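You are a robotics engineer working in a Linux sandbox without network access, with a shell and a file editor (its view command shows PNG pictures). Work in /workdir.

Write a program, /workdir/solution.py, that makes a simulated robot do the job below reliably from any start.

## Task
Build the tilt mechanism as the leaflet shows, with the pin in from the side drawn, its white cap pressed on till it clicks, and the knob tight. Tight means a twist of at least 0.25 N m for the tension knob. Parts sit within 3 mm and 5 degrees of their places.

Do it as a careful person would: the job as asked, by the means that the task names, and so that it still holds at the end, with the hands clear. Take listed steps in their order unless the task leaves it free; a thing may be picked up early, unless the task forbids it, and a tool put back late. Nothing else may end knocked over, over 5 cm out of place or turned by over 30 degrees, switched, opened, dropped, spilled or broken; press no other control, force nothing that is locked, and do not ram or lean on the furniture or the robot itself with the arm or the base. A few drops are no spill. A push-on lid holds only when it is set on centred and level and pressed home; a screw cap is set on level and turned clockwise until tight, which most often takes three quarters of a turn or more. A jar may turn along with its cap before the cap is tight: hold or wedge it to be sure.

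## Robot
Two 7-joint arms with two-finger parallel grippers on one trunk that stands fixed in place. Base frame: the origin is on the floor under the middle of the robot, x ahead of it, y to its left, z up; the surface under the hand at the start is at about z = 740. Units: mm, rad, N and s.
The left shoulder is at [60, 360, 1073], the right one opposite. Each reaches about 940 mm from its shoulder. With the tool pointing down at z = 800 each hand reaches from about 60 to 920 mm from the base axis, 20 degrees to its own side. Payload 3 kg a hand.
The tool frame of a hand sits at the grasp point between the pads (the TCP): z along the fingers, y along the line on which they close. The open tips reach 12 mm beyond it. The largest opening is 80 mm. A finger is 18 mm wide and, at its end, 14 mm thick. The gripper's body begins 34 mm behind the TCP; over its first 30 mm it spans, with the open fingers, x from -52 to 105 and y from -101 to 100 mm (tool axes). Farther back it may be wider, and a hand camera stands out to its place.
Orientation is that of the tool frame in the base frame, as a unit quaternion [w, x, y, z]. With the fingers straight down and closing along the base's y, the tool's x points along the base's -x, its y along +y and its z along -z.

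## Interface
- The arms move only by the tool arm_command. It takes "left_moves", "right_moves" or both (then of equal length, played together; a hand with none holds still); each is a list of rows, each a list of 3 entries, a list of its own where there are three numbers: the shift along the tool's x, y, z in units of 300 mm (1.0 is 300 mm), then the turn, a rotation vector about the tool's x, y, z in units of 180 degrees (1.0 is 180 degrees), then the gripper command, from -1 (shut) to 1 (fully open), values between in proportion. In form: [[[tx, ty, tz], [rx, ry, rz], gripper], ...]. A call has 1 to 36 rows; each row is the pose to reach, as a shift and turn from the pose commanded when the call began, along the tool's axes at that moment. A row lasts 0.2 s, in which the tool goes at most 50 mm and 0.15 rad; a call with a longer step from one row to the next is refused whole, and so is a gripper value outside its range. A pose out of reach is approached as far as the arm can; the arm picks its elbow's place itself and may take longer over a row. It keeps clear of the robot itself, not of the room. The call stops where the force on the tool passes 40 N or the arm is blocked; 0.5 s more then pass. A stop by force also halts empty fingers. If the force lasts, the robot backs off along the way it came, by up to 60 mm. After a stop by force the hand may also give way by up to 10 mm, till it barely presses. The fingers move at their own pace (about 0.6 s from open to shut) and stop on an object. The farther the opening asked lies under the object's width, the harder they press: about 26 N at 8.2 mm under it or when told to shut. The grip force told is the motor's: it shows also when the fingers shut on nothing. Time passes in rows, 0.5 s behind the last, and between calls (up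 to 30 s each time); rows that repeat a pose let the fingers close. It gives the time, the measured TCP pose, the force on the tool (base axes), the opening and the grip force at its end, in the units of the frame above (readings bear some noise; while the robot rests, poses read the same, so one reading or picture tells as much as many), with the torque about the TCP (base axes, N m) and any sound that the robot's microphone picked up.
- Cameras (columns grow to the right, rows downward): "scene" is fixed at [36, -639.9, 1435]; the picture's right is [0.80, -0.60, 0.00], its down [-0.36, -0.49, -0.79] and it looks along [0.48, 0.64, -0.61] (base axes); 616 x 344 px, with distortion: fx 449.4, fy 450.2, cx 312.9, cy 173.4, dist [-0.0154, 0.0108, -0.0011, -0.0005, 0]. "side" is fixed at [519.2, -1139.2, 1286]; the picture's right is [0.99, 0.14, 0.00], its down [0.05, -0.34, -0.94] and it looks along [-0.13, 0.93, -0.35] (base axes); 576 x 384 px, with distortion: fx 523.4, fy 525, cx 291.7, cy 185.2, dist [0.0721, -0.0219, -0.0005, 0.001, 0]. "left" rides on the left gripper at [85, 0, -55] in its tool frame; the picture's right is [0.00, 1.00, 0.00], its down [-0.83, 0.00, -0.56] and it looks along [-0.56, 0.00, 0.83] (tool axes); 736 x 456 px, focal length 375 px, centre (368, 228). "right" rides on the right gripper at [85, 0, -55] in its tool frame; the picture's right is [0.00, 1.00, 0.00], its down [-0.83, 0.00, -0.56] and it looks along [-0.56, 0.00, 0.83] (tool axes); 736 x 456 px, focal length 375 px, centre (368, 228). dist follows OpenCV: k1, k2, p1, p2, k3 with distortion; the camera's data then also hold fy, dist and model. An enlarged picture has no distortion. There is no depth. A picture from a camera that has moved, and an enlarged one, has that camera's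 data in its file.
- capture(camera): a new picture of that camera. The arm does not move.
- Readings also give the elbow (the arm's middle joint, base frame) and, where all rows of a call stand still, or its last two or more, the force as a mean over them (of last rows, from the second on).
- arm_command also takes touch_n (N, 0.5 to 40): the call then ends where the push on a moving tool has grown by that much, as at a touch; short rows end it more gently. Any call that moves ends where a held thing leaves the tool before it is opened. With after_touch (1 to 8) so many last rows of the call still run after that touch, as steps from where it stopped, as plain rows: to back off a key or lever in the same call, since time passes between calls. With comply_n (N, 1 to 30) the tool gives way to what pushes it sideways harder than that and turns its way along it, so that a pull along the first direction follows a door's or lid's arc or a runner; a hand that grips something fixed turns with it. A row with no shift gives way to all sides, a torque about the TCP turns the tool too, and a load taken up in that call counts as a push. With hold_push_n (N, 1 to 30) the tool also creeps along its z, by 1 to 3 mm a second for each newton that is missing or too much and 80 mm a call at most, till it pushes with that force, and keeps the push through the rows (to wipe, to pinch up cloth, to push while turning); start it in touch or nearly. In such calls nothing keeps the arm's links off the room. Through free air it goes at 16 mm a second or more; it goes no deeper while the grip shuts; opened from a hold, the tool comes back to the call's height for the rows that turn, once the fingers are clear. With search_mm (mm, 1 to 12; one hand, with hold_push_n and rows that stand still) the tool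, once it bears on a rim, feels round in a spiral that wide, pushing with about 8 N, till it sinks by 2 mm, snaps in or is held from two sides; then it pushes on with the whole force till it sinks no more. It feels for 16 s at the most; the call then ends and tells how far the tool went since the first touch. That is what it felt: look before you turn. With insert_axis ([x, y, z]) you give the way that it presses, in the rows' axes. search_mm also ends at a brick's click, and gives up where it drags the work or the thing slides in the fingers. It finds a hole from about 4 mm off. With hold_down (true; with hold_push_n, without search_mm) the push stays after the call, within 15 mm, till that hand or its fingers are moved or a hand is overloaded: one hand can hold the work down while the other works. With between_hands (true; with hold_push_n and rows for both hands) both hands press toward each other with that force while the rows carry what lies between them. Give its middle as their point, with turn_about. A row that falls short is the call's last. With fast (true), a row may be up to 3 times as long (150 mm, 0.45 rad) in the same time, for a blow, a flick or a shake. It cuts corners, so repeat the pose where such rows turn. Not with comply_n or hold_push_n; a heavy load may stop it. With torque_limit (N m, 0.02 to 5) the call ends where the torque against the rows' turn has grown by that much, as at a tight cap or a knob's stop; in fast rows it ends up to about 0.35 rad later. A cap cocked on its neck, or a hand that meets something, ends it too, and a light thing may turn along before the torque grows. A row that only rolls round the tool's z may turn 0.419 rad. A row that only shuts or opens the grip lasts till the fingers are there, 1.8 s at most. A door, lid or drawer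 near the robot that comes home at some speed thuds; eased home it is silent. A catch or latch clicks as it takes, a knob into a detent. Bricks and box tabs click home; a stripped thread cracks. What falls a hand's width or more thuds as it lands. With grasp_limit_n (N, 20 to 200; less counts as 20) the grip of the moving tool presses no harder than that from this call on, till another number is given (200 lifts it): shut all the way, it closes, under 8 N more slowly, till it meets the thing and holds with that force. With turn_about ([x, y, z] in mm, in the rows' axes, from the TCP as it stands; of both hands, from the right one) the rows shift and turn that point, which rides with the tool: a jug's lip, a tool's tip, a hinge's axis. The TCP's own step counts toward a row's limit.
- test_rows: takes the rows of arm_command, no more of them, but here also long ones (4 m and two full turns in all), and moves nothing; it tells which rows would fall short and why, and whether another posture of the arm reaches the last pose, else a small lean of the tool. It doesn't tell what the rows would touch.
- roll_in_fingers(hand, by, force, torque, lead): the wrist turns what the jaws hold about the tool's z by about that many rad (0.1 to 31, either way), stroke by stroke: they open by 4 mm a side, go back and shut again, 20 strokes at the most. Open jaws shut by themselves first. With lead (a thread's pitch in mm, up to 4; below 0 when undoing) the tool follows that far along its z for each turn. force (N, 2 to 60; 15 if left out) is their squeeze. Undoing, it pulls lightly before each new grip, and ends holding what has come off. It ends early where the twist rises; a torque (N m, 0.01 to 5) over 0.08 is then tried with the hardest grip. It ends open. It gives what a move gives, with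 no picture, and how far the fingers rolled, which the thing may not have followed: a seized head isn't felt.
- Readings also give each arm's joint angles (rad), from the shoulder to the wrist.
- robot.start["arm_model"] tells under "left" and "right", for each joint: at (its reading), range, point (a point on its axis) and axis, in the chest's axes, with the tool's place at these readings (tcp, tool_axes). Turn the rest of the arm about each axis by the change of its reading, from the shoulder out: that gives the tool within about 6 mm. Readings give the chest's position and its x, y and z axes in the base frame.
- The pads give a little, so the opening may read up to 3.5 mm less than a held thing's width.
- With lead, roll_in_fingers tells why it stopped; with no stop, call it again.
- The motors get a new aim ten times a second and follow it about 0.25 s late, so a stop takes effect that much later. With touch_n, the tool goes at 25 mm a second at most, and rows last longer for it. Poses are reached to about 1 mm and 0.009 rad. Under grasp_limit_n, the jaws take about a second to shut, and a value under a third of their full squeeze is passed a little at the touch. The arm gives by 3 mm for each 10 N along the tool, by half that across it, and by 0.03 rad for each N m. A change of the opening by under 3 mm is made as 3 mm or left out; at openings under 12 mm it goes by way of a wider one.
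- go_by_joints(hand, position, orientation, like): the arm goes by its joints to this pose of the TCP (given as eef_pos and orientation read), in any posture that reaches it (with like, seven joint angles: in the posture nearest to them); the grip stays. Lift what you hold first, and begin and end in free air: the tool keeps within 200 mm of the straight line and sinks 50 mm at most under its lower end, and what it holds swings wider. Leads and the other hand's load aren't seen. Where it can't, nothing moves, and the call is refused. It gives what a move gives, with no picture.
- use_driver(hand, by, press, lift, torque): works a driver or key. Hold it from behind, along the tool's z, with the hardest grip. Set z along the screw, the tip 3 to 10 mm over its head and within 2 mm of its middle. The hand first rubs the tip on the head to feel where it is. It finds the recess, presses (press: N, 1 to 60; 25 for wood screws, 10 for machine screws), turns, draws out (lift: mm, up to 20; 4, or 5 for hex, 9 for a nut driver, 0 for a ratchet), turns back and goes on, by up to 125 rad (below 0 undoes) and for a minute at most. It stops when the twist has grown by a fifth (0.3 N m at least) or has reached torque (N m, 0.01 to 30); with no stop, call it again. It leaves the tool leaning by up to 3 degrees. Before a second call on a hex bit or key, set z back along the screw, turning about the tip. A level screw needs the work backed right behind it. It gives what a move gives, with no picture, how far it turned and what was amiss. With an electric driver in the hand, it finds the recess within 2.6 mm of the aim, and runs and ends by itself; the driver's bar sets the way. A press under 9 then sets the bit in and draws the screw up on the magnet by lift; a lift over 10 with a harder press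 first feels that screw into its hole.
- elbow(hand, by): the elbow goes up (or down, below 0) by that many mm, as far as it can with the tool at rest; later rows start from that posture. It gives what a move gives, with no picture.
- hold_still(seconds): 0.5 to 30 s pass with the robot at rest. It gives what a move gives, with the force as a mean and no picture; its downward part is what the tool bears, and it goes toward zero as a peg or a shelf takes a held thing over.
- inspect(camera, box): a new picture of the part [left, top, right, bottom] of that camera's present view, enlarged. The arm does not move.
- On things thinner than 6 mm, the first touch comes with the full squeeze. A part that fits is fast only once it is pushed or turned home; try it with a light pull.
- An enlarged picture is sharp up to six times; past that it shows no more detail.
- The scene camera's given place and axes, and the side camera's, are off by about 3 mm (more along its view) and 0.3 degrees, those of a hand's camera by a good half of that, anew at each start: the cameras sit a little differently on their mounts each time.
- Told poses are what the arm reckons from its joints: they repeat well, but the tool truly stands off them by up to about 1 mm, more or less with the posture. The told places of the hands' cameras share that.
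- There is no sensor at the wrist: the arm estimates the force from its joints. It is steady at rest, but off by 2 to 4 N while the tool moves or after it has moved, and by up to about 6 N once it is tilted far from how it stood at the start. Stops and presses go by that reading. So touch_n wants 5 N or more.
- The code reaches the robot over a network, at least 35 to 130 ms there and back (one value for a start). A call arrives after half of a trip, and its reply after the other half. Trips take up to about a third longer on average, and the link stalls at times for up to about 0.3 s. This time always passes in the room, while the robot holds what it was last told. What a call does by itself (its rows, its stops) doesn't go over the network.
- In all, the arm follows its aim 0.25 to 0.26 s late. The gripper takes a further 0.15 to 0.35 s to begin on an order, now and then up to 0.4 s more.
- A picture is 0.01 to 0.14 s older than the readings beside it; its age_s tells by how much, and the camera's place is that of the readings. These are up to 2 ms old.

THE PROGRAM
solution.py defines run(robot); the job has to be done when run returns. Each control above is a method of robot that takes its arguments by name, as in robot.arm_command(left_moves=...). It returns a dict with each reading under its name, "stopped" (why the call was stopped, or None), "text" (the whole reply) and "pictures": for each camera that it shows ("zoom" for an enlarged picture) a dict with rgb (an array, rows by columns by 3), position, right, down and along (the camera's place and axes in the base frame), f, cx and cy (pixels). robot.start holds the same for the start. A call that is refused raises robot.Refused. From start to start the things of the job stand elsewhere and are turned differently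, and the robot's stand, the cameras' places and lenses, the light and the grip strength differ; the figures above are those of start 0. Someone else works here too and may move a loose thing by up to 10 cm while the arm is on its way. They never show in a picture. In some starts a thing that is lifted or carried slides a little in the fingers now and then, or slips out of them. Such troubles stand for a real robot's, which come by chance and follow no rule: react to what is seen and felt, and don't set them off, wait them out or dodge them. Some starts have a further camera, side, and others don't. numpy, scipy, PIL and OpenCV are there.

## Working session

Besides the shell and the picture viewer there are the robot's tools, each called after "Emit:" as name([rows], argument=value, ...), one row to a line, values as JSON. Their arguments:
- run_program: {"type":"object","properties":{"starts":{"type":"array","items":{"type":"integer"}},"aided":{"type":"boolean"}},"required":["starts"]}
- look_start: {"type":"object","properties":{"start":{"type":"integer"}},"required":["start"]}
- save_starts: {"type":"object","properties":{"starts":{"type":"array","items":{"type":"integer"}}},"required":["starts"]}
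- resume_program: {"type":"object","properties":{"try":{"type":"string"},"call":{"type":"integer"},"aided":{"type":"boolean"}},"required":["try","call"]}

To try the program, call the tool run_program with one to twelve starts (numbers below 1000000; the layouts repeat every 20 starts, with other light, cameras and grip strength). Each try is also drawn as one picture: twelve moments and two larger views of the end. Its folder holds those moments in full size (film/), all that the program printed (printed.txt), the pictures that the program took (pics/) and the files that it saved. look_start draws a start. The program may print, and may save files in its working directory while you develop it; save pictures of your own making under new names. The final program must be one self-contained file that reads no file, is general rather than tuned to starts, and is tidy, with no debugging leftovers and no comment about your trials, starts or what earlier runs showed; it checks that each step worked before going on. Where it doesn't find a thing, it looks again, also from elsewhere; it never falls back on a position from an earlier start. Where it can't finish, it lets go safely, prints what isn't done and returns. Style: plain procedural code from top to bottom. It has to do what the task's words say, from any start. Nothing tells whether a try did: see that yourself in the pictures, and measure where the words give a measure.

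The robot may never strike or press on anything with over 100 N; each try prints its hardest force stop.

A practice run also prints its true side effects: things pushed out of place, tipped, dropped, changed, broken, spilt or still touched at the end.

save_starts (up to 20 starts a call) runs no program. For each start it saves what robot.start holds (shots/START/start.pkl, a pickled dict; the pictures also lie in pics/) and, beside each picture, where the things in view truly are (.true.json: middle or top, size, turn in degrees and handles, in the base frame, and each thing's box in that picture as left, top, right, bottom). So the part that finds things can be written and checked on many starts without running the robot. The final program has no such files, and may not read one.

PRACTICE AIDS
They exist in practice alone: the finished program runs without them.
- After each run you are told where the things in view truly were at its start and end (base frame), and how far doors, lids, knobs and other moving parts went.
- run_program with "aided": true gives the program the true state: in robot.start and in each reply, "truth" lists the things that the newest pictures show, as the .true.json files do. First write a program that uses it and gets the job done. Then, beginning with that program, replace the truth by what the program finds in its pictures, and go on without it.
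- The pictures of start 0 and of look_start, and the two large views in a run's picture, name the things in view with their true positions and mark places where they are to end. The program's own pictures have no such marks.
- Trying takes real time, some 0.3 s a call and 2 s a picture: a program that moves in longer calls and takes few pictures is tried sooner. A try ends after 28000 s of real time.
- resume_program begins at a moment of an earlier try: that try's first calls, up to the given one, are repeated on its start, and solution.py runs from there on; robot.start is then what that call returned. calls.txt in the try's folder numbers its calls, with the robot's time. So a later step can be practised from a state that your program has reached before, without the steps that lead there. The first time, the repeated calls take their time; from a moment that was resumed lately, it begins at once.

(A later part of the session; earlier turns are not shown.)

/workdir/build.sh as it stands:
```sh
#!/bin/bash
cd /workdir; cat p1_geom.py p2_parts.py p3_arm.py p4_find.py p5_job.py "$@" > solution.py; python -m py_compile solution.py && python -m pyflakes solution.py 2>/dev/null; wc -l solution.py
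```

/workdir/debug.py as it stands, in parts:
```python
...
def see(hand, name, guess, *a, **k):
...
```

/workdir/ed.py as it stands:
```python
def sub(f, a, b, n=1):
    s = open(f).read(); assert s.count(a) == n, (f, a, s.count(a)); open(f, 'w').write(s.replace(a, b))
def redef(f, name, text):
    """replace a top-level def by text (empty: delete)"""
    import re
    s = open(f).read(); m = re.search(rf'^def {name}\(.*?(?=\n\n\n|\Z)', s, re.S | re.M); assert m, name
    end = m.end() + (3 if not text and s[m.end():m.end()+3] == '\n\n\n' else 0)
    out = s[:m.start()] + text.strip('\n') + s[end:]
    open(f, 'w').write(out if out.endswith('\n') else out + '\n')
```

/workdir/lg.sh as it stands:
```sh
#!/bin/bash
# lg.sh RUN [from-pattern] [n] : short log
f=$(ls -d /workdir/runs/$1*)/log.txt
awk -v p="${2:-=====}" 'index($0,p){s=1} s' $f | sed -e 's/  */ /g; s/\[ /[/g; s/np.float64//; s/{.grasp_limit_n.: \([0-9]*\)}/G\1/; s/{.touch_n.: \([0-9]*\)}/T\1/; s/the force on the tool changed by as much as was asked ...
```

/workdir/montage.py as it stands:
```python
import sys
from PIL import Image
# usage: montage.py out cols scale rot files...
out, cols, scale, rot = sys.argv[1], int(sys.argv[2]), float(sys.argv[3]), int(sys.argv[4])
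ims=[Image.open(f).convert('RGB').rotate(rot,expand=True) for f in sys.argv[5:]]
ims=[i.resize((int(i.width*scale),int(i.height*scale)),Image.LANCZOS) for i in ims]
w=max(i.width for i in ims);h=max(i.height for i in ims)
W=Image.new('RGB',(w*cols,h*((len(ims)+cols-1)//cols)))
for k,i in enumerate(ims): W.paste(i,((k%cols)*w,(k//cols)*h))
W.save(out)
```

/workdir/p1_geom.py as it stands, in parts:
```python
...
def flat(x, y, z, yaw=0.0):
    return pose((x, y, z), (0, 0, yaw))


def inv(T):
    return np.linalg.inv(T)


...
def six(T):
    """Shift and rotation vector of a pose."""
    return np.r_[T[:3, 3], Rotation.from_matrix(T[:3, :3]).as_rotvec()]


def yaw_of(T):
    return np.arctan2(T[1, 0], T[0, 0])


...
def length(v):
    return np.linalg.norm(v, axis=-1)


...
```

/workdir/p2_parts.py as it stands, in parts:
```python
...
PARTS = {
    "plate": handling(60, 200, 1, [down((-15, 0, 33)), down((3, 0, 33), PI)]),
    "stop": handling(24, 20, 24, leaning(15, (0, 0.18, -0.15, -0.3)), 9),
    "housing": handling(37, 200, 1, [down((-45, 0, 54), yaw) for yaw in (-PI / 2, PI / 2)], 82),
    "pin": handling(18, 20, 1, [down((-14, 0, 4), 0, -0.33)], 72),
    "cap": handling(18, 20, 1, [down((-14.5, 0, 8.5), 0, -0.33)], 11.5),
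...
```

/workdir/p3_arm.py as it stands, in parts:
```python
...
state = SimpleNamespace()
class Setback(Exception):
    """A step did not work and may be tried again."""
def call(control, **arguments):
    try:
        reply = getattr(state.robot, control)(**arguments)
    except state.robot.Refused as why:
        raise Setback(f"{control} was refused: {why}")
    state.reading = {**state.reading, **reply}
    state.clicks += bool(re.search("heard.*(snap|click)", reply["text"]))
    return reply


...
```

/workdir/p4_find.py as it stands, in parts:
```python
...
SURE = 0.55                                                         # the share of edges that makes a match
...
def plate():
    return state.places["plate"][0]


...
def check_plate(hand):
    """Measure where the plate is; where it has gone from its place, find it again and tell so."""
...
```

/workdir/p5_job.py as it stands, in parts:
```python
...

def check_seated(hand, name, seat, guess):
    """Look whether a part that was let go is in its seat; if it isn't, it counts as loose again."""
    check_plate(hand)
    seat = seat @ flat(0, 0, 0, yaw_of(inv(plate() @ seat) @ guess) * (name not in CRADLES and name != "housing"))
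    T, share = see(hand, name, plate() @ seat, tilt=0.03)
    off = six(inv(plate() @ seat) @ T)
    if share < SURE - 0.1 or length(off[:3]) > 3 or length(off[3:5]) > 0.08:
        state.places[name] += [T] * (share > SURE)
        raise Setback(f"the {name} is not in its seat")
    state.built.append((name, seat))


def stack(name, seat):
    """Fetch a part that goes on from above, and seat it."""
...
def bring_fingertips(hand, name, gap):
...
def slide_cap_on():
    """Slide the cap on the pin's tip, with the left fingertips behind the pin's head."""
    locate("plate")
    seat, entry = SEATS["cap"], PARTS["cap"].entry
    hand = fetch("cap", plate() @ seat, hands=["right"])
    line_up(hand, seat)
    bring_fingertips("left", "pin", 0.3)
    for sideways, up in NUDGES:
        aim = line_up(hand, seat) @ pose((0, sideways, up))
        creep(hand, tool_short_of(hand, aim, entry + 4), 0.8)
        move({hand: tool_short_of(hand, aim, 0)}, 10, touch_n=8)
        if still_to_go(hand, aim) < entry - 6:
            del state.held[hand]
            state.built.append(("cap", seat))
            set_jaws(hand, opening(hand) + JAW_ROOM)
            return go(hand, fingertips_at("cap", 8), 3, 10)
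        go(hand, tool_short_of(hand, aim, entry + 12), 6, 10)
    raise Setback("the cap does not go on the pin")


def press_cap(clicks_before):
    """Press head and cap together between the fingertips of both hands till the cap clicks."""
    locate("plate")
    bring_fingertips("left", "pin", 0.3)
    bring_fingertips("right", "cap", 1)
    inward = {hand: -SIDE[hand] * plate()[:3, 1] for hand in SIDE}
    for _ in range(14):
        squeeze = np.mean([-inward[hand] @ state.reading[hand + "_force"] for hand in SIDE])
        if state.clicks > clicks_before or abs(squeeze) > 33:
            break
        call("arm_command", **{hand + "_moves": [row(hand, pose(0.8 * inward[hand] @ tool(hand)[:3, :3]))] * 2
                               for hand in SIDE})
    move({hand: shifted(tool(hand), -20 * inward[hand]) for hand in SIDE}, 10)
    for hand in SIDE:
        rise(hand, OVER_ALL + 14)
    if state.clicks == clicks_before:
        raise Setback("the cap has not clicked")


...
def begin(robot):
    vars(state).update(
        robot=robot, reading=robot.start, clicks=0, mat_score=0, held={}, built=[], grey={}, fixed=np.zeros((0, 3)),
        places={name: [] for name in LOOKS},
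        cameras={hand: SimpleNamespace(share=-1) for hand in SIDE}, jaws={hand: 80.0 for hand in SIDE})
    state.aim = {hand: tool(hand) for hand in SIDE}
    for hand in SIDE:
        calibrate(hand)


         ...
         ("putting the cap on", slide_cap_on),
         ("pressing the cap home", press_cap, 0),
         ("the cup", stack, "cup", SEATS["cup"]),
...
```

View /workdir/runs/024_start62/film.png

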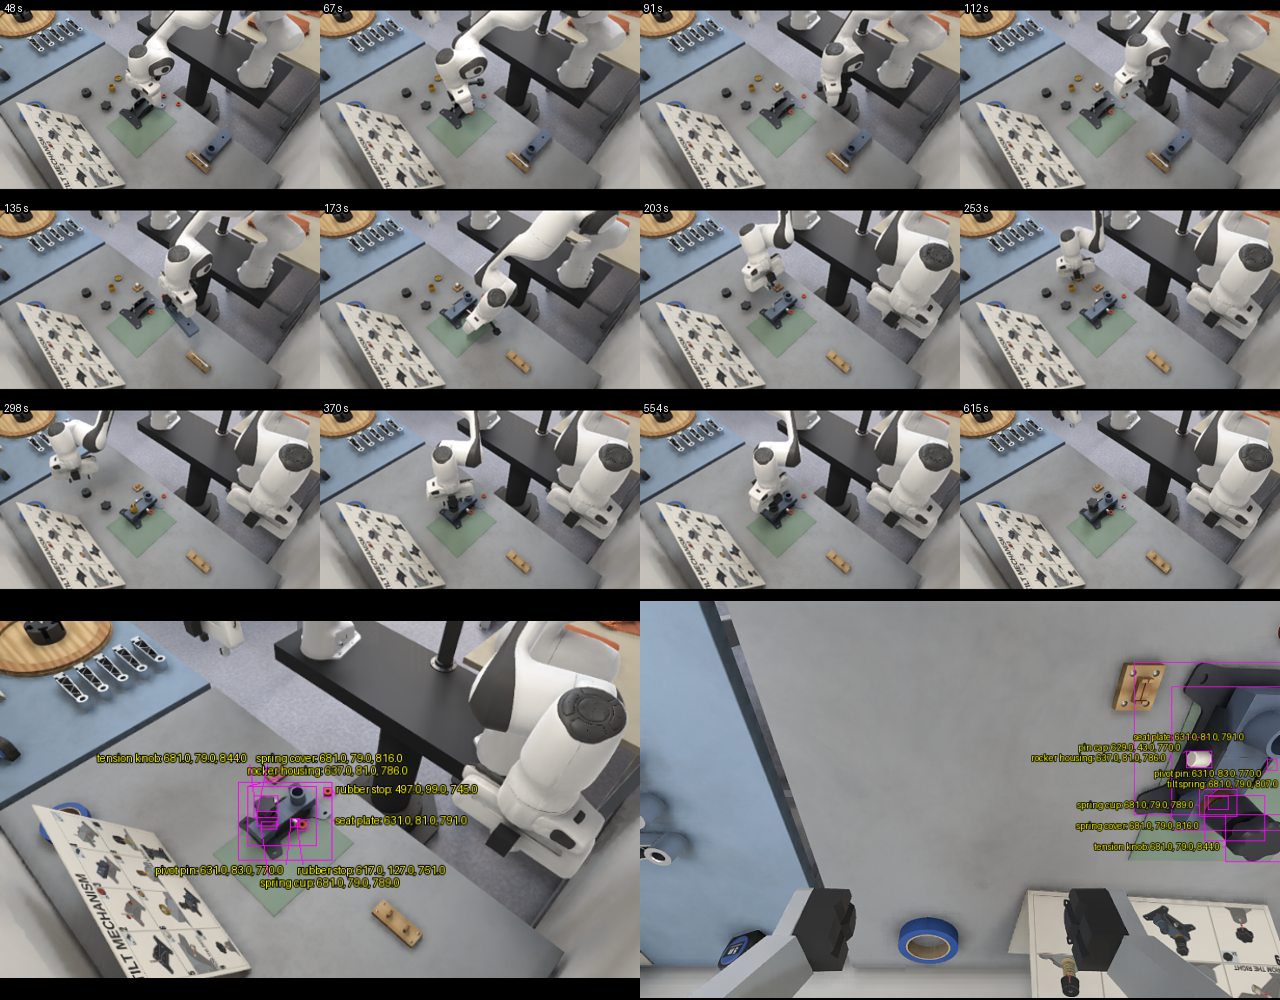

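```bash
cd /workdir; W=190 ./lg.sh 024 "[170 t" 215
```

```text
 [170 t=196] r 3 [557.8 -46.9 806. ] yaw 89 F [1.7 -0.7 0.4] o 32.0 g 0.1 T12 
 see 026 r cap 0.90 at [557.37 -31.82 769. ] yaw 89.4 moved [0.28 0.19 -0.56 -0. -0.13 0.06] 
 [172 t=198] r 3 [557.5 -46.2 777.5] yaw 89 F [1.7 1.1 -0.3] o 32.0 g 0.0 T8 
 [173 t=200] r 2 [557.4 -46.3 777.5] yaw 89 F [2.2 0. -1.4] o 22.1 g 0.0 G200 
 [174 t=201] r 2 [557.3 -46.3 777.5] yaw 89 F [2.4 0.2 -1.4] o 17.2 g 20.4 G20 
 [175 t=202] r 3 [556.4 -46.4 869.3] yaw 89 F [0.6 -0.4 -0.7] o 17.2 g 20.4 
 [176 t=203] r 3 [631.3 9.4 869.6] yaw 90 F [1.6 0. 0.4] o 17.2 g 20.6 
 see 027 r plate 0.82 at [630.14 78.71 742.39] yaw 0.2 moved [-0.17 0.83 -0.33 -0.06 0.09 -0.11] 
 see 028 r cap 0.89 at [631.42 24.35 861.54] yaw 89.2 moved [0.5 -0.2 0.49 -0. 0.14 -0.81] [1.12 -54.36 119.15 -0.2 0.3 89.03]
 [179 t=205] r 1 [630.3 9.9 869.5] yaw 91 F [1.3 0.4 -0.3] o 17.2 g 20.3 T12 
 [180 t=209] r 5 [630.5 10. 777.6] yaw 91 F [2.3 -1. 0.7] o 17.2 g 20.7 T12 
 see 029 r plate 0.88 at [630.09 78.47 743.21] yaw 0.1 moved [-0.05 -0.24 0.81 0.04 0.06 -0.08] 
 see 030 r cap 0.88 at [630.66 25.06 769.93] yaw 90.1 moved [0.06 -0.22 0.3 0. -0.1 0.03] [0.48 -53.41 26.72 -0.1 -0.28 89.99]
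 [183 t=211] l 2 [538.7 527.8 1050.2] yaw 0 F [0.5 -1. 0. ] o 0.3 g 0.1 G20 
 [184 t=215] l 13 [630.6 145.4 865.8] yaw -90 F [-0.1 0.5 0.2] o 0.3 g 0.1 
 see 031 l plate 0.81 at [630.49 78.2 742.75] yaw 0.2 moved [0.4 -0.27 -0.45 -0.01 -0.08 0.15] 
 [186 t=219] l 5 [630.1 145.7 776.8] yaw -90 F [-0.2 0.7 0.3] o 0.3 g 0.1 T12 
 see 032 l plate 0.85 at [630.28 77.65 743.41] yaw 0.4 moved [-0.22 -0.55 0.66 -0.25 -0.17 0.13] 
 [188 t=221] l 2 [629.9 135.3 777.8] yaw -89 F [-0.1 2.4 0.6] o 0.3 g 0.0 T8 stopped in row 2 (left hand): TOUCH
 see 033 r plate 0.89 at [630.06 78.28 743.18] yaw 0.1 moved [-0.21 0.63 -0.23 0.03 0.06 -0.26] 
 see 034 r cap 0.95 at [630.66 24.94 770.03] yaw 90.1 moved [0.08 -0.07 0.1 0. 0.06 0.19] [0.5 -53.34 26.85 -0.12 -0.22 90.01]
 [191 t=222] r 1 [630.2 17. 778.2] yaw 91 F [0.2 -0.3 0. ] o 17.2 g 20.6 T12 
 [192 t=224] r 2 [630.1 31.7 777.9] yaw 91 F [0.6 -2.5 0.8] o 17.2 g 20.6 T8 
 [193 t=225] r 2 [629.9 33.2 777.9] yaw 91 F [1.7 0.6 -1.2] o 31.0 g 0.1 G200 
 [194 t=226] r 3 [629.8 11.9 776.9] yaw 90 F [1. 0.1 -0.9] o 31.0 g 0.1 
===== pressing the cap home after call 194
 [195 t=227] l 2 [629.9 135.3 777.7] yaw -89 F [-0.1 2.2 0.7] o 0.3 g 0.0 G20 
 [196 t=228] l 1 [629.8 135.3 777.6] yaw -90 F [0.2 1.9 0.6] o 0.3 g 0.2 T8 
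 [197 t=230] r 2 [630. 11.5 776.9] yaw 90 F [1.7 0.3 -0.7] o 0.0 g 1.4 G20 
 [198 t=231] r 1 [630.5 17.5 776.9] yaw 90 F [1.3 -3.8 -1.3] o 0.0 g 0.8 T8 
 [199 t=232] l 2 [630.1 136.5 777.3] yaw -90 F [0.3 6.8 1.4] o 0.3 g 0.0 
 [199 t=232] r 2 [630.3 17.8 776.8] yaw 90 F [1.5 -5.7 -1.1] o 0.0 g 1.0 
 [200 t=233] l 2 [630.8 136.3 777.1] yaw -90 F [0.1 8.1 0.7] o 0.3 g 0.0 
 [200 t=233] r 2 [630.9 17.4 776.8] yaw 90 F [1.5 -7. -0.5] o 0.0 g 0.7 
 [201 t=234] l 2 [630.7 136.3 777.1] yaw -90 F [0.1 9.4 0.9] o 0.3 g 0.1 
 [201 t=234] r 2 [631.1 17.6 776.8] yaw 90 F [1.4 -8.6 -0.4] o 0.0 g 0.9 
 [202 t=235] l 2 [630.8 135.8 777.1] yaw -90 F [-0.1 10.8 0.7] o 0.3 g 0.0 heard: snap
 [202 t=235] r 2 [630.9 18. 777.2] yaw 90 F [0.8 -9.8 1.1] o 0.0 g 0.7 heard: snap
 [203 t=236] l 3 [630.1 152.7 777.5] yaw -90 F [-0.2 1.2 0.6] o 0.3 g 0.2 
 [203 t=236] r 3 [631. 1.6 776.8] yaw 90 F [1.1 -0.4 -0.8] o 0.0 g 0.6 
 [204 t=237] l 3 [630.1 152.9 865.5] yaw -90 F [-0.3 1.4 0.5] o 0.3 g 0.0 
 [205 t=239] r 3 [630.7 2.1 867.1] yaw 90 F [1.1 -1.8 -0.4] o 0.0 g 0.9 
===== the cup after call 205
 plan cup ('right', (3.56), array([588.31, -168.91, 739.24]), 'gap 30.1', 'tilt 0.00')
 [206 t=242] l 13 [540.3 528.3 1050.7] yaw 0 F [0.1 -0.7 -0.7] o 0.3 g 0.1 
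 [207 t=244] r 5 [587.1 -167.9 867.6] yaw 60 F [-0.5 0.4 -0.8] o 79.9 g 0.0 
 see 035 r cup 0.91 at [588.69 -168.8 739.8 ] yaw 0.0 moved [0.38 0.1 0.56 -0.05 -0. -0. ] 
 see 036 r cover 0.98 at [772.42 -203.63 740.15] yaw 0.0 moved [1.42 -0.63 0.15 -0.06 -0.06 0. ] 
 plan cup ('right', (3.62), array([588.69, -168.8 , 739.8 ]), 'gap 30.3', 'tilt 0.00')
 [211 t=246] r 2 [587.5 -168.3 867.2] yaw 60 F [-0.2 0.4 -0.9] o 53.8 g 0.1 G200 
 [212 t=251] r 5 [588.3 -168.9 783.2] yaw 60 F [-0.5 0.8 0.4] o 53.8 g 0.1 T12 
 see 037 r cup 0.90 at [588.5 -168.3 739.87] yaw 0.0 moved [-0.19 0.5 0.07 -0.05 0.03 0. ] 
 [214 t=253] r 3 [588.4 -168.7 755.3] yaw 60 F [0.3 0. -0.1] o 53.8 g 0.1 T8 
 [215 t=254] r 2 [588.4 -168.7 755.3] yaw 60 F [0.4 0. -0.1] o 43.6 g 0.2 G200 
 [216 t=255] r 2 [588.5 -168.8 755.3] yaw 60 F [-0.5 0.2 0.2] o 38.9 g 20.2 G20 
 [217 t=256] r 3 [588.3 -169.1 867.7] yaw 60 F [0.5 0.6 -2. ] o 38.6 g 19.3 
 [218 t=259] r 7 [678.8 77.7 866.1] yaw 75 F [-0.3 -0.6 -0.4] o 38.6 g 19.0 
 see 038 r plate 0.69 at [630.09 78.37 743.28] yaw 0.1 moved [0.03 0.09 0.1 -0.03 0.04 0.04] 
 see 039 r cup 0.93 at [679.05 78.24 851.36] yaw 15.0 moved [0.47 -0.03 0.69 -0.14 0.01 -0. ] [48.95 -0.25 108.08 -0.22 0.34 14.91]
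 [221 t=261] r 1 [678.9 77.8 856.2] yaw 75 F [0.2 -0.5 -0.6] o 38.6 g 19.6 T12 
 [222 t=262] r 1 [679.6 78.1 856.5] yaw 75 F [0. -1. -0.6] o 38.6 g 19.5 T12 
 [223 t=264] r 5 [680.1 77.8 807.1] yaw 75 F [-0.3 -0.5 -0.1] o 38.0 g 17.8 T8 
 [224 t=266] r 2 [680.2 77.8 807. ] yaw 75 F [-0.7 -0.3 0.6] o 50.2 g 0.1 G200 
 [225 t=268] r 3 [679.5 78.5 862.1] yaw 75 F [1.4 -0.4 -0.1] o 50.2 g 0.1 
 see 040 r plate 0.65 at [629.9 78.26 743.07] yaw 0.1 moved [-0.2 -0.11 -0.21 0.04 0.03 -0.02] 
 see 041 r cup 0.91 at [680.47 78.29 784.06] yaw 15.0 moved [0.53 -0.21 -0.51 -0.06 0.06 0. ] [50.57 -0.07 40.99 -0.07 0.05 14.93]
===== the spring after call 227
 plan spring ('right', (1.23), array([660.49, -128.79, 738.65]), 'gap 41.2', 'tilt 0.00')
 [228 t=270] r 1 [679.7 78.4 865.7] yaw 75 F [0.5 -0.4 0. ] o 79.9 g 0.0 
 [229 t=272] r 6 [660.2 -127.6 866.5] yaw 64 F [-0.1 0.4 0.1] o 79.9 g 0.1 
 see 042 r spring 0.83 [0.83, 0.83, 0.81, 0.8, 0.78, 0.8, 0.8, 0.83] at [660.53 -127.31 739.45] yaw 160.2 moved [0.25 -1.46 0.8 -0.02 -0.07 -8.57] 
 plan spring ('right', (1.27), array([660.53, -127.31, 739.45]), 'gap 42.4', 'tilt 0.00')
 [232 t=274] r 2 [660.3 -128.1 866.2] yaw 64 F [0.2 0.1 -0.4] o 45.9 g 0.1 G200 
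 [233 t=278] r 4 [660.9 -127. 801.9] yaw 70 F [-0.4 0.3 -0.9] o 45.9 g 0.0 T12 
 see 043 r spring 0.87 at [660.97 -126.86 739.71] yaw 159.9 moved [-0.27 -0.57 0.26 0.01 -0.01 -0.33] 
 [235 t=279] r 3 [660.6 -126.7 773.9] yaw 70 F [2.1 1.2 -1.3] o 45.9 g 0.1 T8 
 [236 t=281] r 2 [660.6 -126.8 773.9] yaw 70 F [2.1 1.2 -1.3] o 36.0 g 0.1 G200 
 [237 t=282] r 2 [660.5 -126.7 773.9] yaw 70 F [1.9 1.8 -0.7] o 31.7 g 17.2 G20 
 [238 t=284] r 3 [660.5 -127.2 883.6] yaw 70 F [-0.3 -0.3 -1.7] o 31.7 g 17.2 
 [239 t=286] r 6 [679.1 78.8 885.2] yaw 75 F [0.7 -0.6 -2.1] o 31.7 g 17.1 
 see 044 r plate 0.67 at [629.7 78.32 742.78] yaw 0.1 moved [-0.2 0.06 -0.29 0.05 0.04 0.03] 
 see 045 r spring 0.87 at [679.07 78.22 851.44] yaw 164.8 moved [0.47 0.59 0.43 -0. 0. -0.19] [49.37 -0.23 108.67 -0.22 0. 164.69]
 [242 t=287] r 1 [679.3 79.1 876.3] yaw 75 F [1.4 -1.1 -1.5] o 31.7 g 17.2 T12 
 [243 t=288] r 1 [679.2 79. 876.3] yaw 75 F [1.4 -1.2 -1.5] o 31.7 g 17.3 T12 
 [244 t=289] r 1 [679.2 79. 876.3] yaw 75 F [1.4 -1.2 -1.5] o 31.7 g 17.4 T12 
 [245 t=289] r 1 [680.3 79.7 874.8] yaw 75 F [1.8 0.1 -1.4] o 31.7 g 17.1 T12 
 [246 t=292] r 6 [680.4 78.8 820.6] yaw 75 F [0.2 1.6 1.3] o 31.7 g 17.5 T8 
 [247 t=294] r 2 [680.4 78.7 819.7] yaw 75 F [-0.5 1.3 1.2] o 43.6 g 0.1 G200 
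 [248 t=295] r 3 [680.2 78.8 874. ] yaw 75 F [0. 1.6 -0.9] o 43.6 g 0.1 
 see 046 r plate 0.64 at [630.06 78.27 742.58] yaw 0.1 moved [0.36 -0.05 -0.19 0. 0.05 -0.04] 
 see 047 r spring 0.75 at [680.41 78.64 786.88] yaw 164.8 moved [-0.26 -0.35 -0.2 -0.06 -0.2 -0.01] [50.35 0.27 44.3 0.27 -0.13 164.73]
===== the cover after call 250
 plan cover ('right', (2.4), array([772.42, -203.63, 740.15]), 'gap 75.9', 'tilt 0.00')
 [251 t=298] r 8 [772.1 -203.3 865.8] yaw 60 F [0.7 -1.4 0.6] o 79.9 g 0.1 
 see 048 r cover 0.93 at [772.85 -204.44 740.36] yaw 0.0 moved [0.43 -0.81 0.21 0.04 0.02 0. ] 
 plan cover ('right', (2.44), array([772.85, -204.44, 740.36]), 'gap 76.4', 'tilt 0.00')
 [254 t=300] r 2 [772.5 -204.2 865.8] yaw 60 F [0.6 -0.7 0.5] o 58.7 g 0.0 G200 
 [255 t=303] r 4 [772.8 -204.3 789.7] yaw 60 F [0.4 -0.6 0. ] o 58.7 g 0.0 T12 
 see 049 r cover 0.95 at [772.25 -202.88 740.17] yaw 0.0 moved [-0.59 1.56 -0.19 0.09 0.02 -0. ] 
 [257 t=305] r 3 [772.3 -202.7 762.5] yaw 60 F [0.8 -0.6 0.7] o 58.7 g 0.0 T8 
 [258 t=307] r 2 [772.3 -202.8 762.5] yaw 60 F [0.8 -0.6 0.6] o 48.8 g 0.0 G200 
 [259 t=308] r 2 [772.3 -202.8 762.3] yaw 60 F [0.7 -0.6 0.6] o 45.2 g 20.6 G20 
 [260 t=310] r 3 [772.4 -202.5 874.3] yaw 60 F [0.8 0. -1.1] o 45.2 g 20.4 
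 [261 t=312] r 8 [680.1 78.1 874.2] yaw 75 F [0.7 -1.5 -1. ] o 45.2 g 20.5 
 see 050 r plate 0.69 at [630.16 78.08 743.03] yaw 0.1 moved [0.09 -0.19 0.44 0.14 0.12 0. ] 
 see 051 r cover 0.95 at [679.95 78.26 852.19] yaw 15.2 moved [-0.14 0.35 0.12 0.1 -0.04 -0. ] [49.79 0.09 109.16 -0.08 -0.27 15.1 ]
 [264 t=313] r 1 [679.5 78.4 863.8] yaw 75 F [0.3 -0.3 -1. ] o 45.2 g 20.2 T12 
 [265 t=314] r 1 [680.3 77.8 863.8] yaw 75 F [0.6 -0.1 -0.7] o 45.2 g 20.3 T12 
 [266 t=316] r 4 [680.8 78.5 835. ] yaw 75 F [-0.6 -0.4 0.2] o 45.2 g 20.5 T8 stopped in row 4 (right hand): TOUCH
 [267 t=317] r 2 [680.2 77.9 825.4] yaw 75 F [0.2 -0.5 1.7] o 45.2 g 20.6 T16 
 [268 t=318] r 2 [680.1 77.8 824.3] yaw 75 F [0.8 0.6 -0.1] o 57.4 g 0.0 G200 
 [269 t=320] r 3 [679.6 77.3 878.8] yaw 75 F [0.4 -0.2 -1.1] o 57.4 g 0.0 
 see 052 r plate 0.67 at [629.97 78.15 742.88] yaw 0.1 moved [-0.19 0.07 -0.15 0.01 0.02 0. ] 
 see 053 r cover 0.87 at [680.04 77.72 803.12] yaw 15.2 moved [-0.07 -0.53 -0.46 0.14 0.04 0. ] [50.07 -0.53 60.24 0.13 0.06 15.1 ]
===== starting the knob after call 271
 plan knob ('right', (1.68), array([750.47, -59.64, 739.27]), 'gap 40.2', 'tilt 0.00')
 [272 t=322] r 4 [750.2 -59.3 866.5] yaw 64 F [-0.1 0.3 0.1] o 79.9 g 0.1 
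 see 054 r knob 0.72 [0.72, 0.25, 0.7] at [750.98 -59.87 739.7 ] yaw 3.8 moved [0.49 -0.26 0.42 0.05 -0.06 -0.16] 
 plan knob ('right', (1.72), array([750.98, -59.87, 739.7 ]), 'gap 40.6', 'tilt 0.00')
 [275 t=324] r 2 [750.6 -60.3 866.3] yaw 64 F [0.6 0.3 0.2] o 60.1 g 0.0 G200 
 [276 t=327] r 4 [750.7 -60.3 791.9] yaw 64 F [-0.8 -0.5 -0.1] o 60.1 g 0.0 T12 
 see 055 r knob 0.67 at [750.68 -59.14 739.99] yaw 3.8 moved [-0.25 0.75 0.3 0.03 0.01 0.03] 
 [278 t=329] r 3 [750.4 -59.1 763.4] yaw 64 F [1.5 -0.6 1.1] o 60.1 g 0.1 T8 
 [279 t=330] r 2 [750.4 -59.2 763.3] yaw 64 F [1.6 -0.6 1.1] o 50.2 g 0.2 G200 
 [280 t=332] r 2 [750.5 -59.3 764.5] yaw 64 F [1.9 0. 0.7] o 45.5 g 20.6 G20 
 [281 t=333] r 3 [750.3 -59.1 876.3] yaw 64 F [1.4 0. -0.9] o 45.5 g 20.6 
 [282 t=336] r 4 [680.1 77.8 876.3] yaw 60 F [0.7 0.6 -0.8] o 45.5 g 20.0 
 see 056 r plate 0.72 at [630.3 78.25 742.86] yaw 0.0 moved [0.33 0.1 -0.02 0.05 -0.11 -0.1 ] 
 see 057 r knob 0.71 at [680.55 77.59 851.78] yaw 0.1 moved [0.26 -0.36 -0.02 -0.01 0.07 -0.19] [50.25 -0.67 108.92 -0.02 0.07 0.1 ]
 [285 t=338] r 1 [679.7 78.6 866.7] yaw 60 F [-0.1 1.3 -0.9] o 45.5 g 20.3 T12 
 [286 t=339] r 1 [679.9 78.5 861.7] yaw 60 F [1.2 -0.4 0.8] o 45.5 g 20.2 T8 stopped in row 1 (right hand): TOUCH
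 [287 t=370] r roll_in_fingers [679.8 77.8 860.5] yaw 60 F [0.2 -0.4 0.6] o 68.6 g 0.1 {'by': 6.283185307179586, 'force': 20, 'torque': 0.35, 'lead': 1.25} fingers rolled: 6.283 | strokes: 4
===== tightening the knob after call 287
 [288 t=371] r 2 [679.8 77.8 860.5] yaw 60 F [0.2 -0.4 0.7] o 68.6 g 0.0 G200 
 see 058 r plate 0.69 at [630.1 78.28 742.84] yaw -0.1 moved [-0.2 0.03 -0.02 0.01 -0.23 -0.13] 
 see 059 r knob 0.76 [0.76, 0.21, 0.21] at [680.23 78.28 836.25] yaw 60.2 moved [0.77 -0.51 -0.23 0.06 0.09 0.57] [50.13 0.12 93.41 0. 0.11 60.32]
 [291 t=374] r 9 [680.1 77.8 860. ] yaw 120 F [1.2 -0.4 -1. ] o 68.6 g 0.1 T12 
 [292 t=432] r roll_in_fingers [680. 77.7 856. ] yaw -77 F [0.2 0.3 0.1] o 68.6 g 0.0 {'by': 16.0, 'force': 20, 'torque': 0.35, 'lead': 1.25} fingers rolled: 16.005 | strokes: 6
 [293 t=433] r 2 [680. 77.8 856. ] yaw -77 F [0.3 0.3 0.1] o 68.6 g 0.1 G200 
 see 060 r plate 0.81 at [629.1 77.9 743.14] yaw -0.1 moved [-1. -0.38 0.3 0.24 -0.1 0.06] 
 see 061 r knob 0.70 [0.7, 0.2, 0.7] at [679.41 77.74 833.1 ] yaw -76.5 moved [-0.43 0.16 0.79 -0.09 -0.04 0.16] [50.31 -0.11 89.96 -0.1 0.03 -76.49]
 [296 t=437] r 14 [679.8 77.9 857. ] yaw 25 F [0.6 0.1 0.2] o 68.6 g 0.1 T12 
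 [297 t=440] r 11 [680.6 78.3 857.2] yaw 103 F [-1.1 -0.1 0.5] o 68.6 g 0.1 T12 
 [298 t=498] r roll_in_fingers [679.2 77.4 854.6] yaw -1 F [0.4 0. -0.1] o 68.6 g 0.0 {'by': 14.36357598780386, 'force': 20, 'torque': 0.35, 'lead': 1.25} fingers rolled: 14.364 | strokes: 6
 [299 t=499] r 2 [679.2 77.3 854.6] yaw -1 F [0.4 0. -0.1] o 68.6 g 0.0 G200 
 see 062 r plate 0.89 at [629.38 77.71 743.76] yaw -0.2 moved [0.28 -0.2 0.62 -0.03 0.25 -0.12] 
 see 063 r knob 0.74 [0.74, 0.35, 0.73] at [679.8 77.51 830.4 ] yaw -0.9 moved [0.37 0.36 -0.82 -0.03 0.1 -0.14] [50.42 -0.04 86.64 -0.02 0.1 -0.77]
 [302 t=503] r 14 [680. 77.5 853.6] yaw 98 F [-0.2 -0.1 -0.9] o 68.6 g 0.1 T12 
 [303 t=504] r 3 [679.4 78.1 853.4] yaw 119 F [1.7 1. 1.4] o 68.6 g 0.2 T12 
 [304 t=522] r roll_in_fingers [680.2 77.4 852.9] yaw 52 F [0. -0.7 -0.3] o 68.6 g 0.1 {'by': 3.0, 'force': 20, 'torque': 0.35, 'lead': 1.25} fingers rolled: 1.868 | strokes: 3 | stopped: th
 [305 t=523] r 2 [680.2 77.4 853. ] yaw 52 F [0. -0.7 -0.3] o 68.6 g 0.0 G200 
 see 064 r plate 0.79 at [630.44 77.83 743.02] yaw -0.3 moved [1.06 0.13 -0.74 0.05 -0.01 -0.16] 
 see 065 r knob 0.74 [0.74, 0.21, 0.74] at [680.27 77.6 830.06] yaw 111.7 moved [-0.36 0.77 1.9 0.06 0.08 59.89] [49.83 0.06 87.04 0.02 0.11 112.02]
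 [308 t=526] r 9 [679.2 78.2 854.8] yaw 112 F [0.6 0.8 -0.3] o 68.6 g 0.1 T12 
 [309 t=527] r hold_still [679.3 78.2 854.9] yaw 112 F [0.7 0.7 -0.3] o 68.6 g 0.1 
 [310 t=528] r hold_still [679.3 78.2 854.9] yaw 112 F [0.7 0.7 -0.4] o 68.6 g 0.0 
 [311 t=529] r hold_still [679.3 78.2 854.9] yaw 112 F [0.6 0.7 -0.4] o 68.6 g 0.1 
 [312 t=530] r hold_still [679.4 78.2 854.9] yaw 112 F [0.7 0.7 -0.4] o 68.6 g 0.1 
 [313 t=531] r 2 [679.3 78.2 854.9] yaw 112 F [0.7 0.7 -0.4] o 50.5 g 0.1 G200 
 [314 t=533] r 2 [679.4 78.2 854.9] yaw 112 F [6.5 4.9 0.1] o 45.5 g 21.0 G20 
 [315 t=534] r 2 [679.4 78. 854.9] yaw 112 F [0.2 -1.9 2.4] o 45.2 g 33.9 G200 
 [316 t=536] r 6 [679.5 78.1 854.8] yaw 105 F [-8.4 -6.7 21. ] o 45.2 g 34.2 {'hold_push_n': 22} 
 [317 t=537] r hold_still [679.6 78.1 854.7] yaw 104 F [-10.1 -7.5 22.5] o 45.2 g 33.9 
 [318 t=538] r hold_still [679.6 78.1 854.6] yaw 104 F [-8. -7. 21.8] o 45.2 g 34.1 
 [319 t=539] r hold_still [679.6 78.1 854.5] yaw 104 F [-10.6 -7.8 22.5] o 45.2 g 34.1 
 [320 t=540] r hold_still [679.6 78.1 854.4] yaw 104 F [-6.2 -4.8 18.9] o 45.2 g 34.1 
 [321 t=542] r 6 [679.6 78.1 854.1] yaw 96 F [-3.5 -4.9 20.2] o 45.2 g 34.3 {'hold_push_n': 22} 
 [322 t=543] r hold_still [679.6 78.1 854. ] yaw 96 F [-3. -4. 17.9] o 45.2 g 34.4 
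 [323 t=544] r hold_still [679.6 78.1 853.9] yaw 96 F [-4.7 -5.5 19.4] o 45.2 g 34.4 
 [324 t=545] r hold_still [679.6 78.1 853.8] yaw 96 F [-6.5 -7.9 22.2] o 45.2 g 34.8 
 [325 t=546] r hold_still [679.7 78.1 853.7] yaw 96 F [-6.2 -6.9 21.1] o 45.2 g 34.7 
 [326 t=547] r hold_still [679.5 78.1 853.5] yaw 95 F [-5.1 -7.7 21.9] o 45.2 g 34.5 
 [327 t=548] r hold_still [679.5 78.1 853.4] yaw 95 F [-2.4 -5. 19.1] o 45.2 g 34.9 
 [328 t=549] r hold_still [679.5 78.1 853.3] yaw 95 F [-1.5 -3.2 16.9] o 45.2 g 33.7 
 [329 t=550] r hold_still [679.5 78.1 853.2] yaw 95 F [-4.1 -4.8 17.9] o 45.2 g 34.8 
 [330 t=552] r hold_still [679.5 78.1 853. ] yaw 95 F [-6.1 -7.6 20.9] o 45.2 g 34.4 
 [331 t=552] r hold_still [679.8 78.1 852.8] yaw 95 F [-2.8 -6.1 19. ] o 45.2 g 34.2 
 [332 t=554] r hold_still [679.8 78. 852.7] yaw 95 F [-1.9 -2.9 15.9] o 45.2 g 34.4 
 [333 t=555] r hold_still [679.8 78. 852.6] yaw 95 F [-3.9 -7.1 19.6] o 45.2 g 35.0 
 [334 t=556] r hold_still [679.8 78. 852.4] yaw 95 F [-0.3 -3. 15.8] o 45.2 g 34.3 
 [335 t=557] r hold_still [679.8 78. 852.3] yaw 95 F [-3.9 -4.8 17.2] o 45.2 g 34.2 
 [336 t=558] r hold_still [679.5 77.9 852.3] yaw 95 F [-2.2 -5.6 18.1] o 45.2 g 34.2 
 [337 t=559] r hold_still [679.5 77.9 852.2] yaw 95 F [0.3 -2.1 15.2] o 45.2 g 34.3 
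 [338 t=561] r 6 [679.7 77.9 852.2] yaw 88 F [-5.5 -6.8 25.2] o 45.2 g 34.4 {'hold_push_n': 22} 
 [339 t=562] r hold_still [679.7 78. 852.2] yaw 88 F [-5.5 -2.1 20.9] o 45.2 g 34.6 
 [340 t=563] r hold_still [679.8 78. 852.2] yaw 87 F [-10.2 -5.4 25.5] o 45.2 g 34.9 
 [341 t=564] r hold_still [679.8 78.1 852.2] yaw 87 F [-5.7 -2. 20.2] o 45.2 g 34.5 
 [342 t=565] r hold_still [679.8 78.1 852.2] yaw 87 F [-1.8 -4.2 20.8] o 45.2 g 35.0 
 [343 t=567] r 6 [680.2 78.3 852.1] yaw 80 F [-5. -5.9 22.8] o 45.5 g 34.8 {'hold_push_n': 22} 
 [344 t=568] r hold_still [680.4 78.4 852.1] yaw 79 F [-3. -4.6 18.7] o 45.5 g 34.5 
 [345 t=569] r hold_still [680.5 78.5 852.1] yaw 79 F [-4. -7.4 23.3] o 45.5 g 34.8 
 [346 t=570] r hold_still [680.5 78.5 852.1] yaw 79 F [-1.3 -5. 19.9] o 45.5 g 34.7 
 [347 t=571] r hold_still [680.6 78.6 852.1] yaw 79 F [-2.1 -5.9 21.6] o 45.5 g 35.0 
 [348 t=573] r 6 [680.9 78.7 852.4] yaw 72 F [0.2 -6.4 21.6] o 45.5 g 34.7 {'hold_push_n': 22} 
 [349 t=574] r hold_still [681. 78.8 852.4] yaw 71 F [-1.7 -4.5 21.6] o 45.5 g 34.9 
 [350 t=575] r hold_still [681. 78.8 852.4] yaw 70 F [-3.2 -1.8 19.8] o 45.5 g 34.9 
 [351 t=576] r hold_still [681. 78.8 852.4] yaw 70 F [1.5 -4.7 19.4] o 45.5 g 35.0 
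 [352 t=577] r hold_still [681.1 78.9 852.4] yaw 70 F [-3.2 -5.9 21.6] o 45.5 g 34.7 
 [353 t=578] r hold_still [681.1 78.9 852.4] yaw 70 F [-4.3 -2.9 21.6] o 45.5 g 34.8 
 [354 t=579] r hold_still [681.1 78.9 852.4] yaw 70 F [-0.4 -4.5 19.4] o 45.5 g 35.0 
 [355 t=580] r hold_still [681.1 78.9 852.4] yaw 70 F [-3.8 -3.6 22. ] o 45.5 g 34.5 
 [356 t=581] r hold_still [681.1 78.9 852.4] yaw 70 F [-3.6 -3.7 22.9] o 45.5 g 34.5 
 [357 t=582] r hold_still [681.1 78.9 852.4] yaw 70 F [-1.3 -4.9 22.2] o 45.5 g 34.5 
 [358 t=583] r hold_still [681.1 79. 852.4] yaw 70 F [-0.3 -4.7 21.6] o 45.5 g 34.7 
 [359 t=584] r hold_still [681.1 79. 852.4] yaw 70 F [0.1 -5. 21.5] o 45.5 g 35.1 
 [360 t=585] r hold_still [681.2 79. 852.4] yaw 70 F [-1.4 -2.8 19.3] o 45.5 g 34.4 
 [361 t=586] r hold_still [681.2 79. 852.4] yaw 70 F [-2.2 -2. 19.2] o 45.5 g 35.1 
 [362 t=588] r hold_still [681.2 79. 852.4] yaw 70 F [-0.7 -3.1 19. ] o 45.5 g 35.3 
 [363 t=589] r hold_still [681.2 79. 852.4] yaw 70 F [-1. -2. 17.9] o 45.5 g 34.9 
 [364 t=590] r hold_still [681.2 79. 852.4] yaw 70 F [-2.3 -1.8 18.7] o 45.5 g 34.3 
 [365 t=591] r 6 [681.3 79. 852.3] yaw 64 F [-2.2 -5.7 21.4] o 45.5 g 35.3 {'hold_push_n': 22} 
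 [366 t=592] r hold_still [681.3 79. 852.3] yaw 63 F [-1.6 -7.2 22.9] o 45.5 g 34.9 
 [367 t=594] r hold_still [681.3 79. 852.3] yaw 63 F [-1.2 -7.7 22. ] o 45.5 g 34.6 
 [368 t=595] r hold_still [681.3 79. 852.3] yaw 62 F [-2.9 -6.2 21.6] o 45.5 g 34.5 
 [369 t=596] r hold_still [681.4 79.1 852.3] yaw 62 F [-2. -5. 19.8] o 45.5 g 34.9 
```

```bash
cd /workdir && awk '/\[309 t/{s=1} s' runs/024_start62/log.txt | grep -o "^ *\[[0-9]* t=[0-9]*\] r [0-9a-z_]*\|yaw [-0-9]*\|Mz [-0-9.]*" | paste - - - | awk '{ if ($4=="hold_still") printf "%s ", $8; else printf "\n%s %s yaw %s: ", $1, $4, $6}'; echo; grep -c . runs/024_start62/calls.txt; cat runs/024_start62/printed.txt; ls runs/024_start62/film; python montage.py /tmp/m.png 3 0.6 0 runs/024_start62/fit_0{03,04,05,16,20,22,29,30,33,40,47,53,59,64,65}.jpg
```

```text
-0.14 -0.14 -0.14 -0.13 
[313 2 yaw 112: 
[314 2 yaw 112: 
[315 2 yaw 112: 
[316 6 yaw 105: 0.52 -0.14 0.44 -0.29 
[321 6 yaw 96: 0.51 0.49 0.61 0.52 0.35 -0.01 -0.15 0.37 0.44 -0.12 -0.08 0.11 -0.22 0.35 -0.25 -0.59 
[338 6 yaw 88: -0.28 1.11 -0.21 -0.19 
[343 6 yaw 80: -0.3 0.96 -0.34 0.3 
[348 6 yaw 72: 1.58 0.2 0.22 1.51 0.8 -0.2 1.39 1.38 0.86 0.68 0.35 -0.4 -0.17 -0.28 -0.47 -0.35 
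[365 6 yaw 64: 1.72 1.41 1.58 -0.16 1.6 -0.28 1.53 0.92 1.45 -0.29 1.39 0.14 0.84 0.15 1.32 -0.35 
[382 2 yaw 61: 
[383 2 yaw 61: 
[384 1 yaw 62: 
[385 10 yaw 0: 
385
The tilt mechanism is built.
00_48s.png
01_67s.png
02_91s.png
03_112s.png
04_135s.png
05_173s.png
06_203s.png
07_253s.png
08_298s.png
09_370s.png
10_554s.png
11_615s.png
```

View /tmp/m.png

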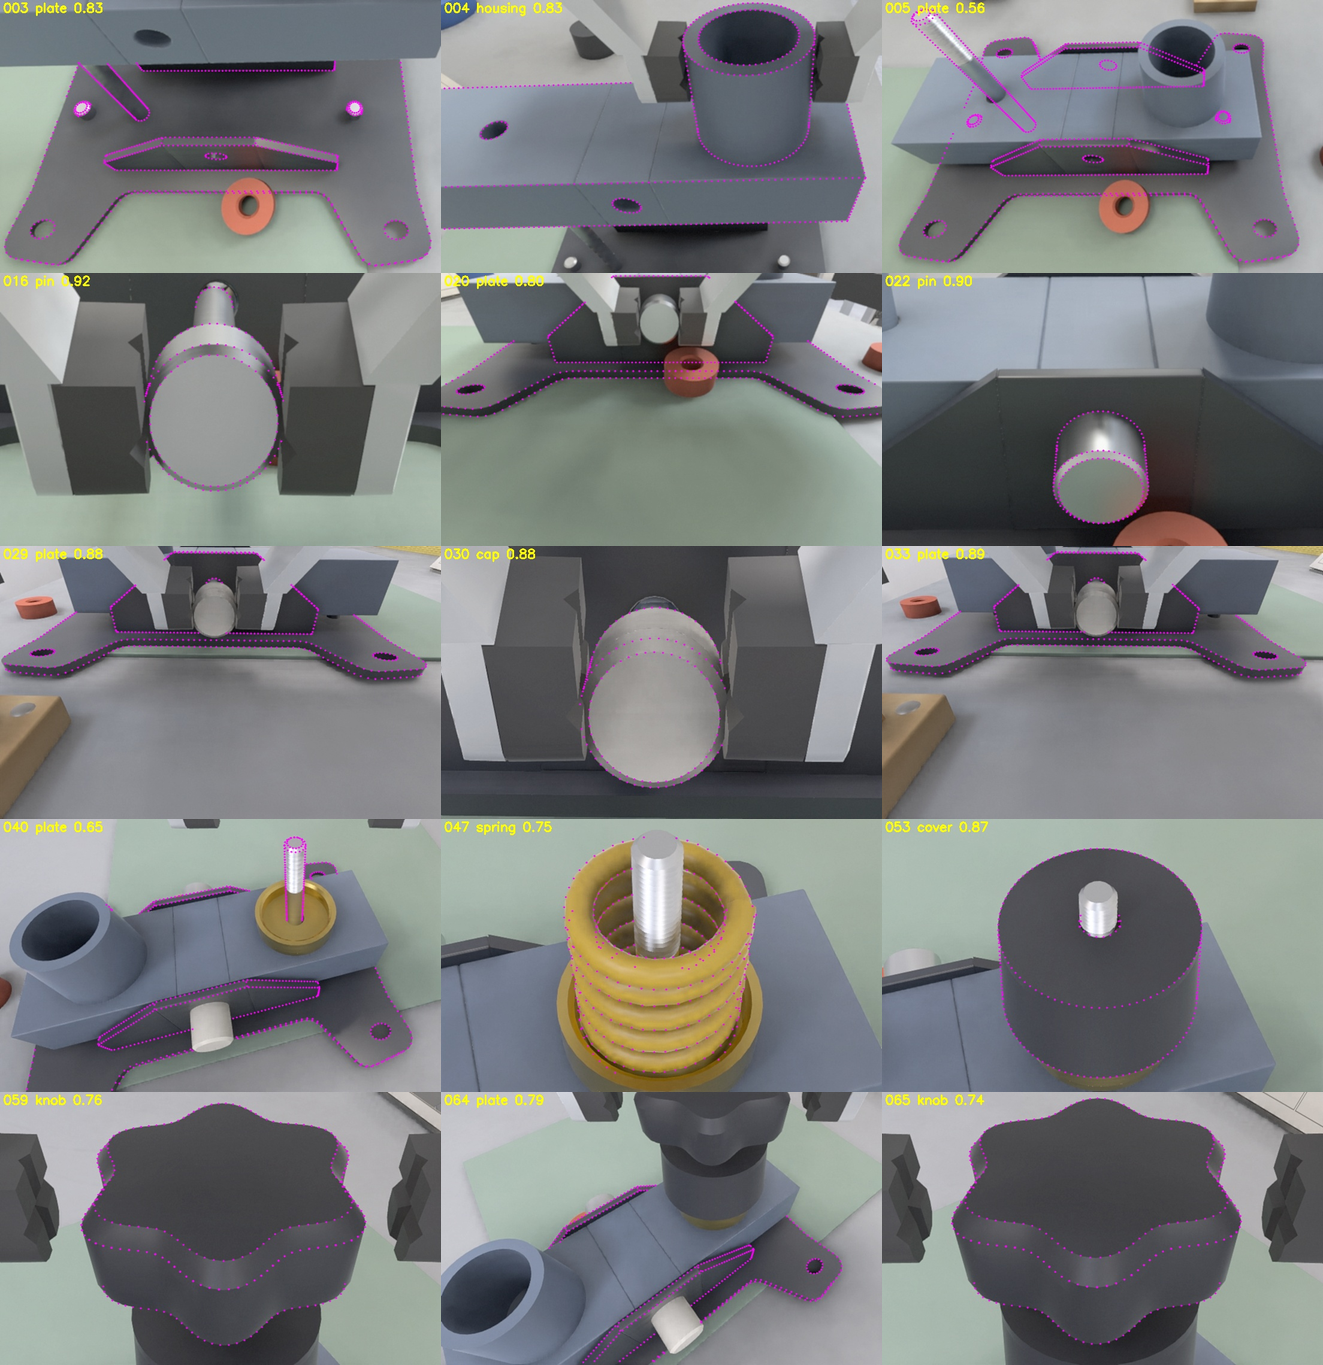

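```bash
cd /workdir && python - <<'E'
from ed import *
redef('p5_job.py', 'check_seated', '''
def check_seated(hand, name, seat, guess):
    """Look whether a part that was let go is in its seat; if it isn't, it counts as loose again."""
    seat = seat @ flat(0, 0, 0, yaw_of(inv(plate() @ seat) @ guess) * (len(PARTS[name].folds) > 1))
    state.built.append((name, seat))
    check_plate(hand)
    T, share = see(hand, name, plate() @ seat, tilt=0.03)
    off = six(inv(plate() @ seat) @ T)
    if share < SURE - 0.1 or length(off[:3]) > 3 or length(off[3:5]) > 0.08:
        state.built.pop()
        state.places[name] += [T] * (share > SURE)
        raise Setback(f"the {name} is not in its seat")
''')
sub('p3_arm.py', 'state.clicks += bool(', 'state.clicked |= bool(')
sub('p5_job.py', 'def press_cap(clicks_before):', 'def press_cap():')
sub('p5_job.py', 'if state.clicks > clicks_before or', 'if state.clicked or')
sub('p5_job.py', 'if state.clicks == clicks_before:', 'if not state.clicked:')
sub('p5_job.py', 'press_cap, 0)', 'press_cap)')
sub('p5_job.py', 'clicks=0,', 'clicked=False,')
sub('p5_job.py', '''    bring_fingertips("left", "pin", 0.3)
    for sideways''', '''    bring_fingertips("left", "pin", 0.3)
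    state.clicked = False
    for sideways''')
E
./build.sh debug.py
```

```text
1368 solution.py
```

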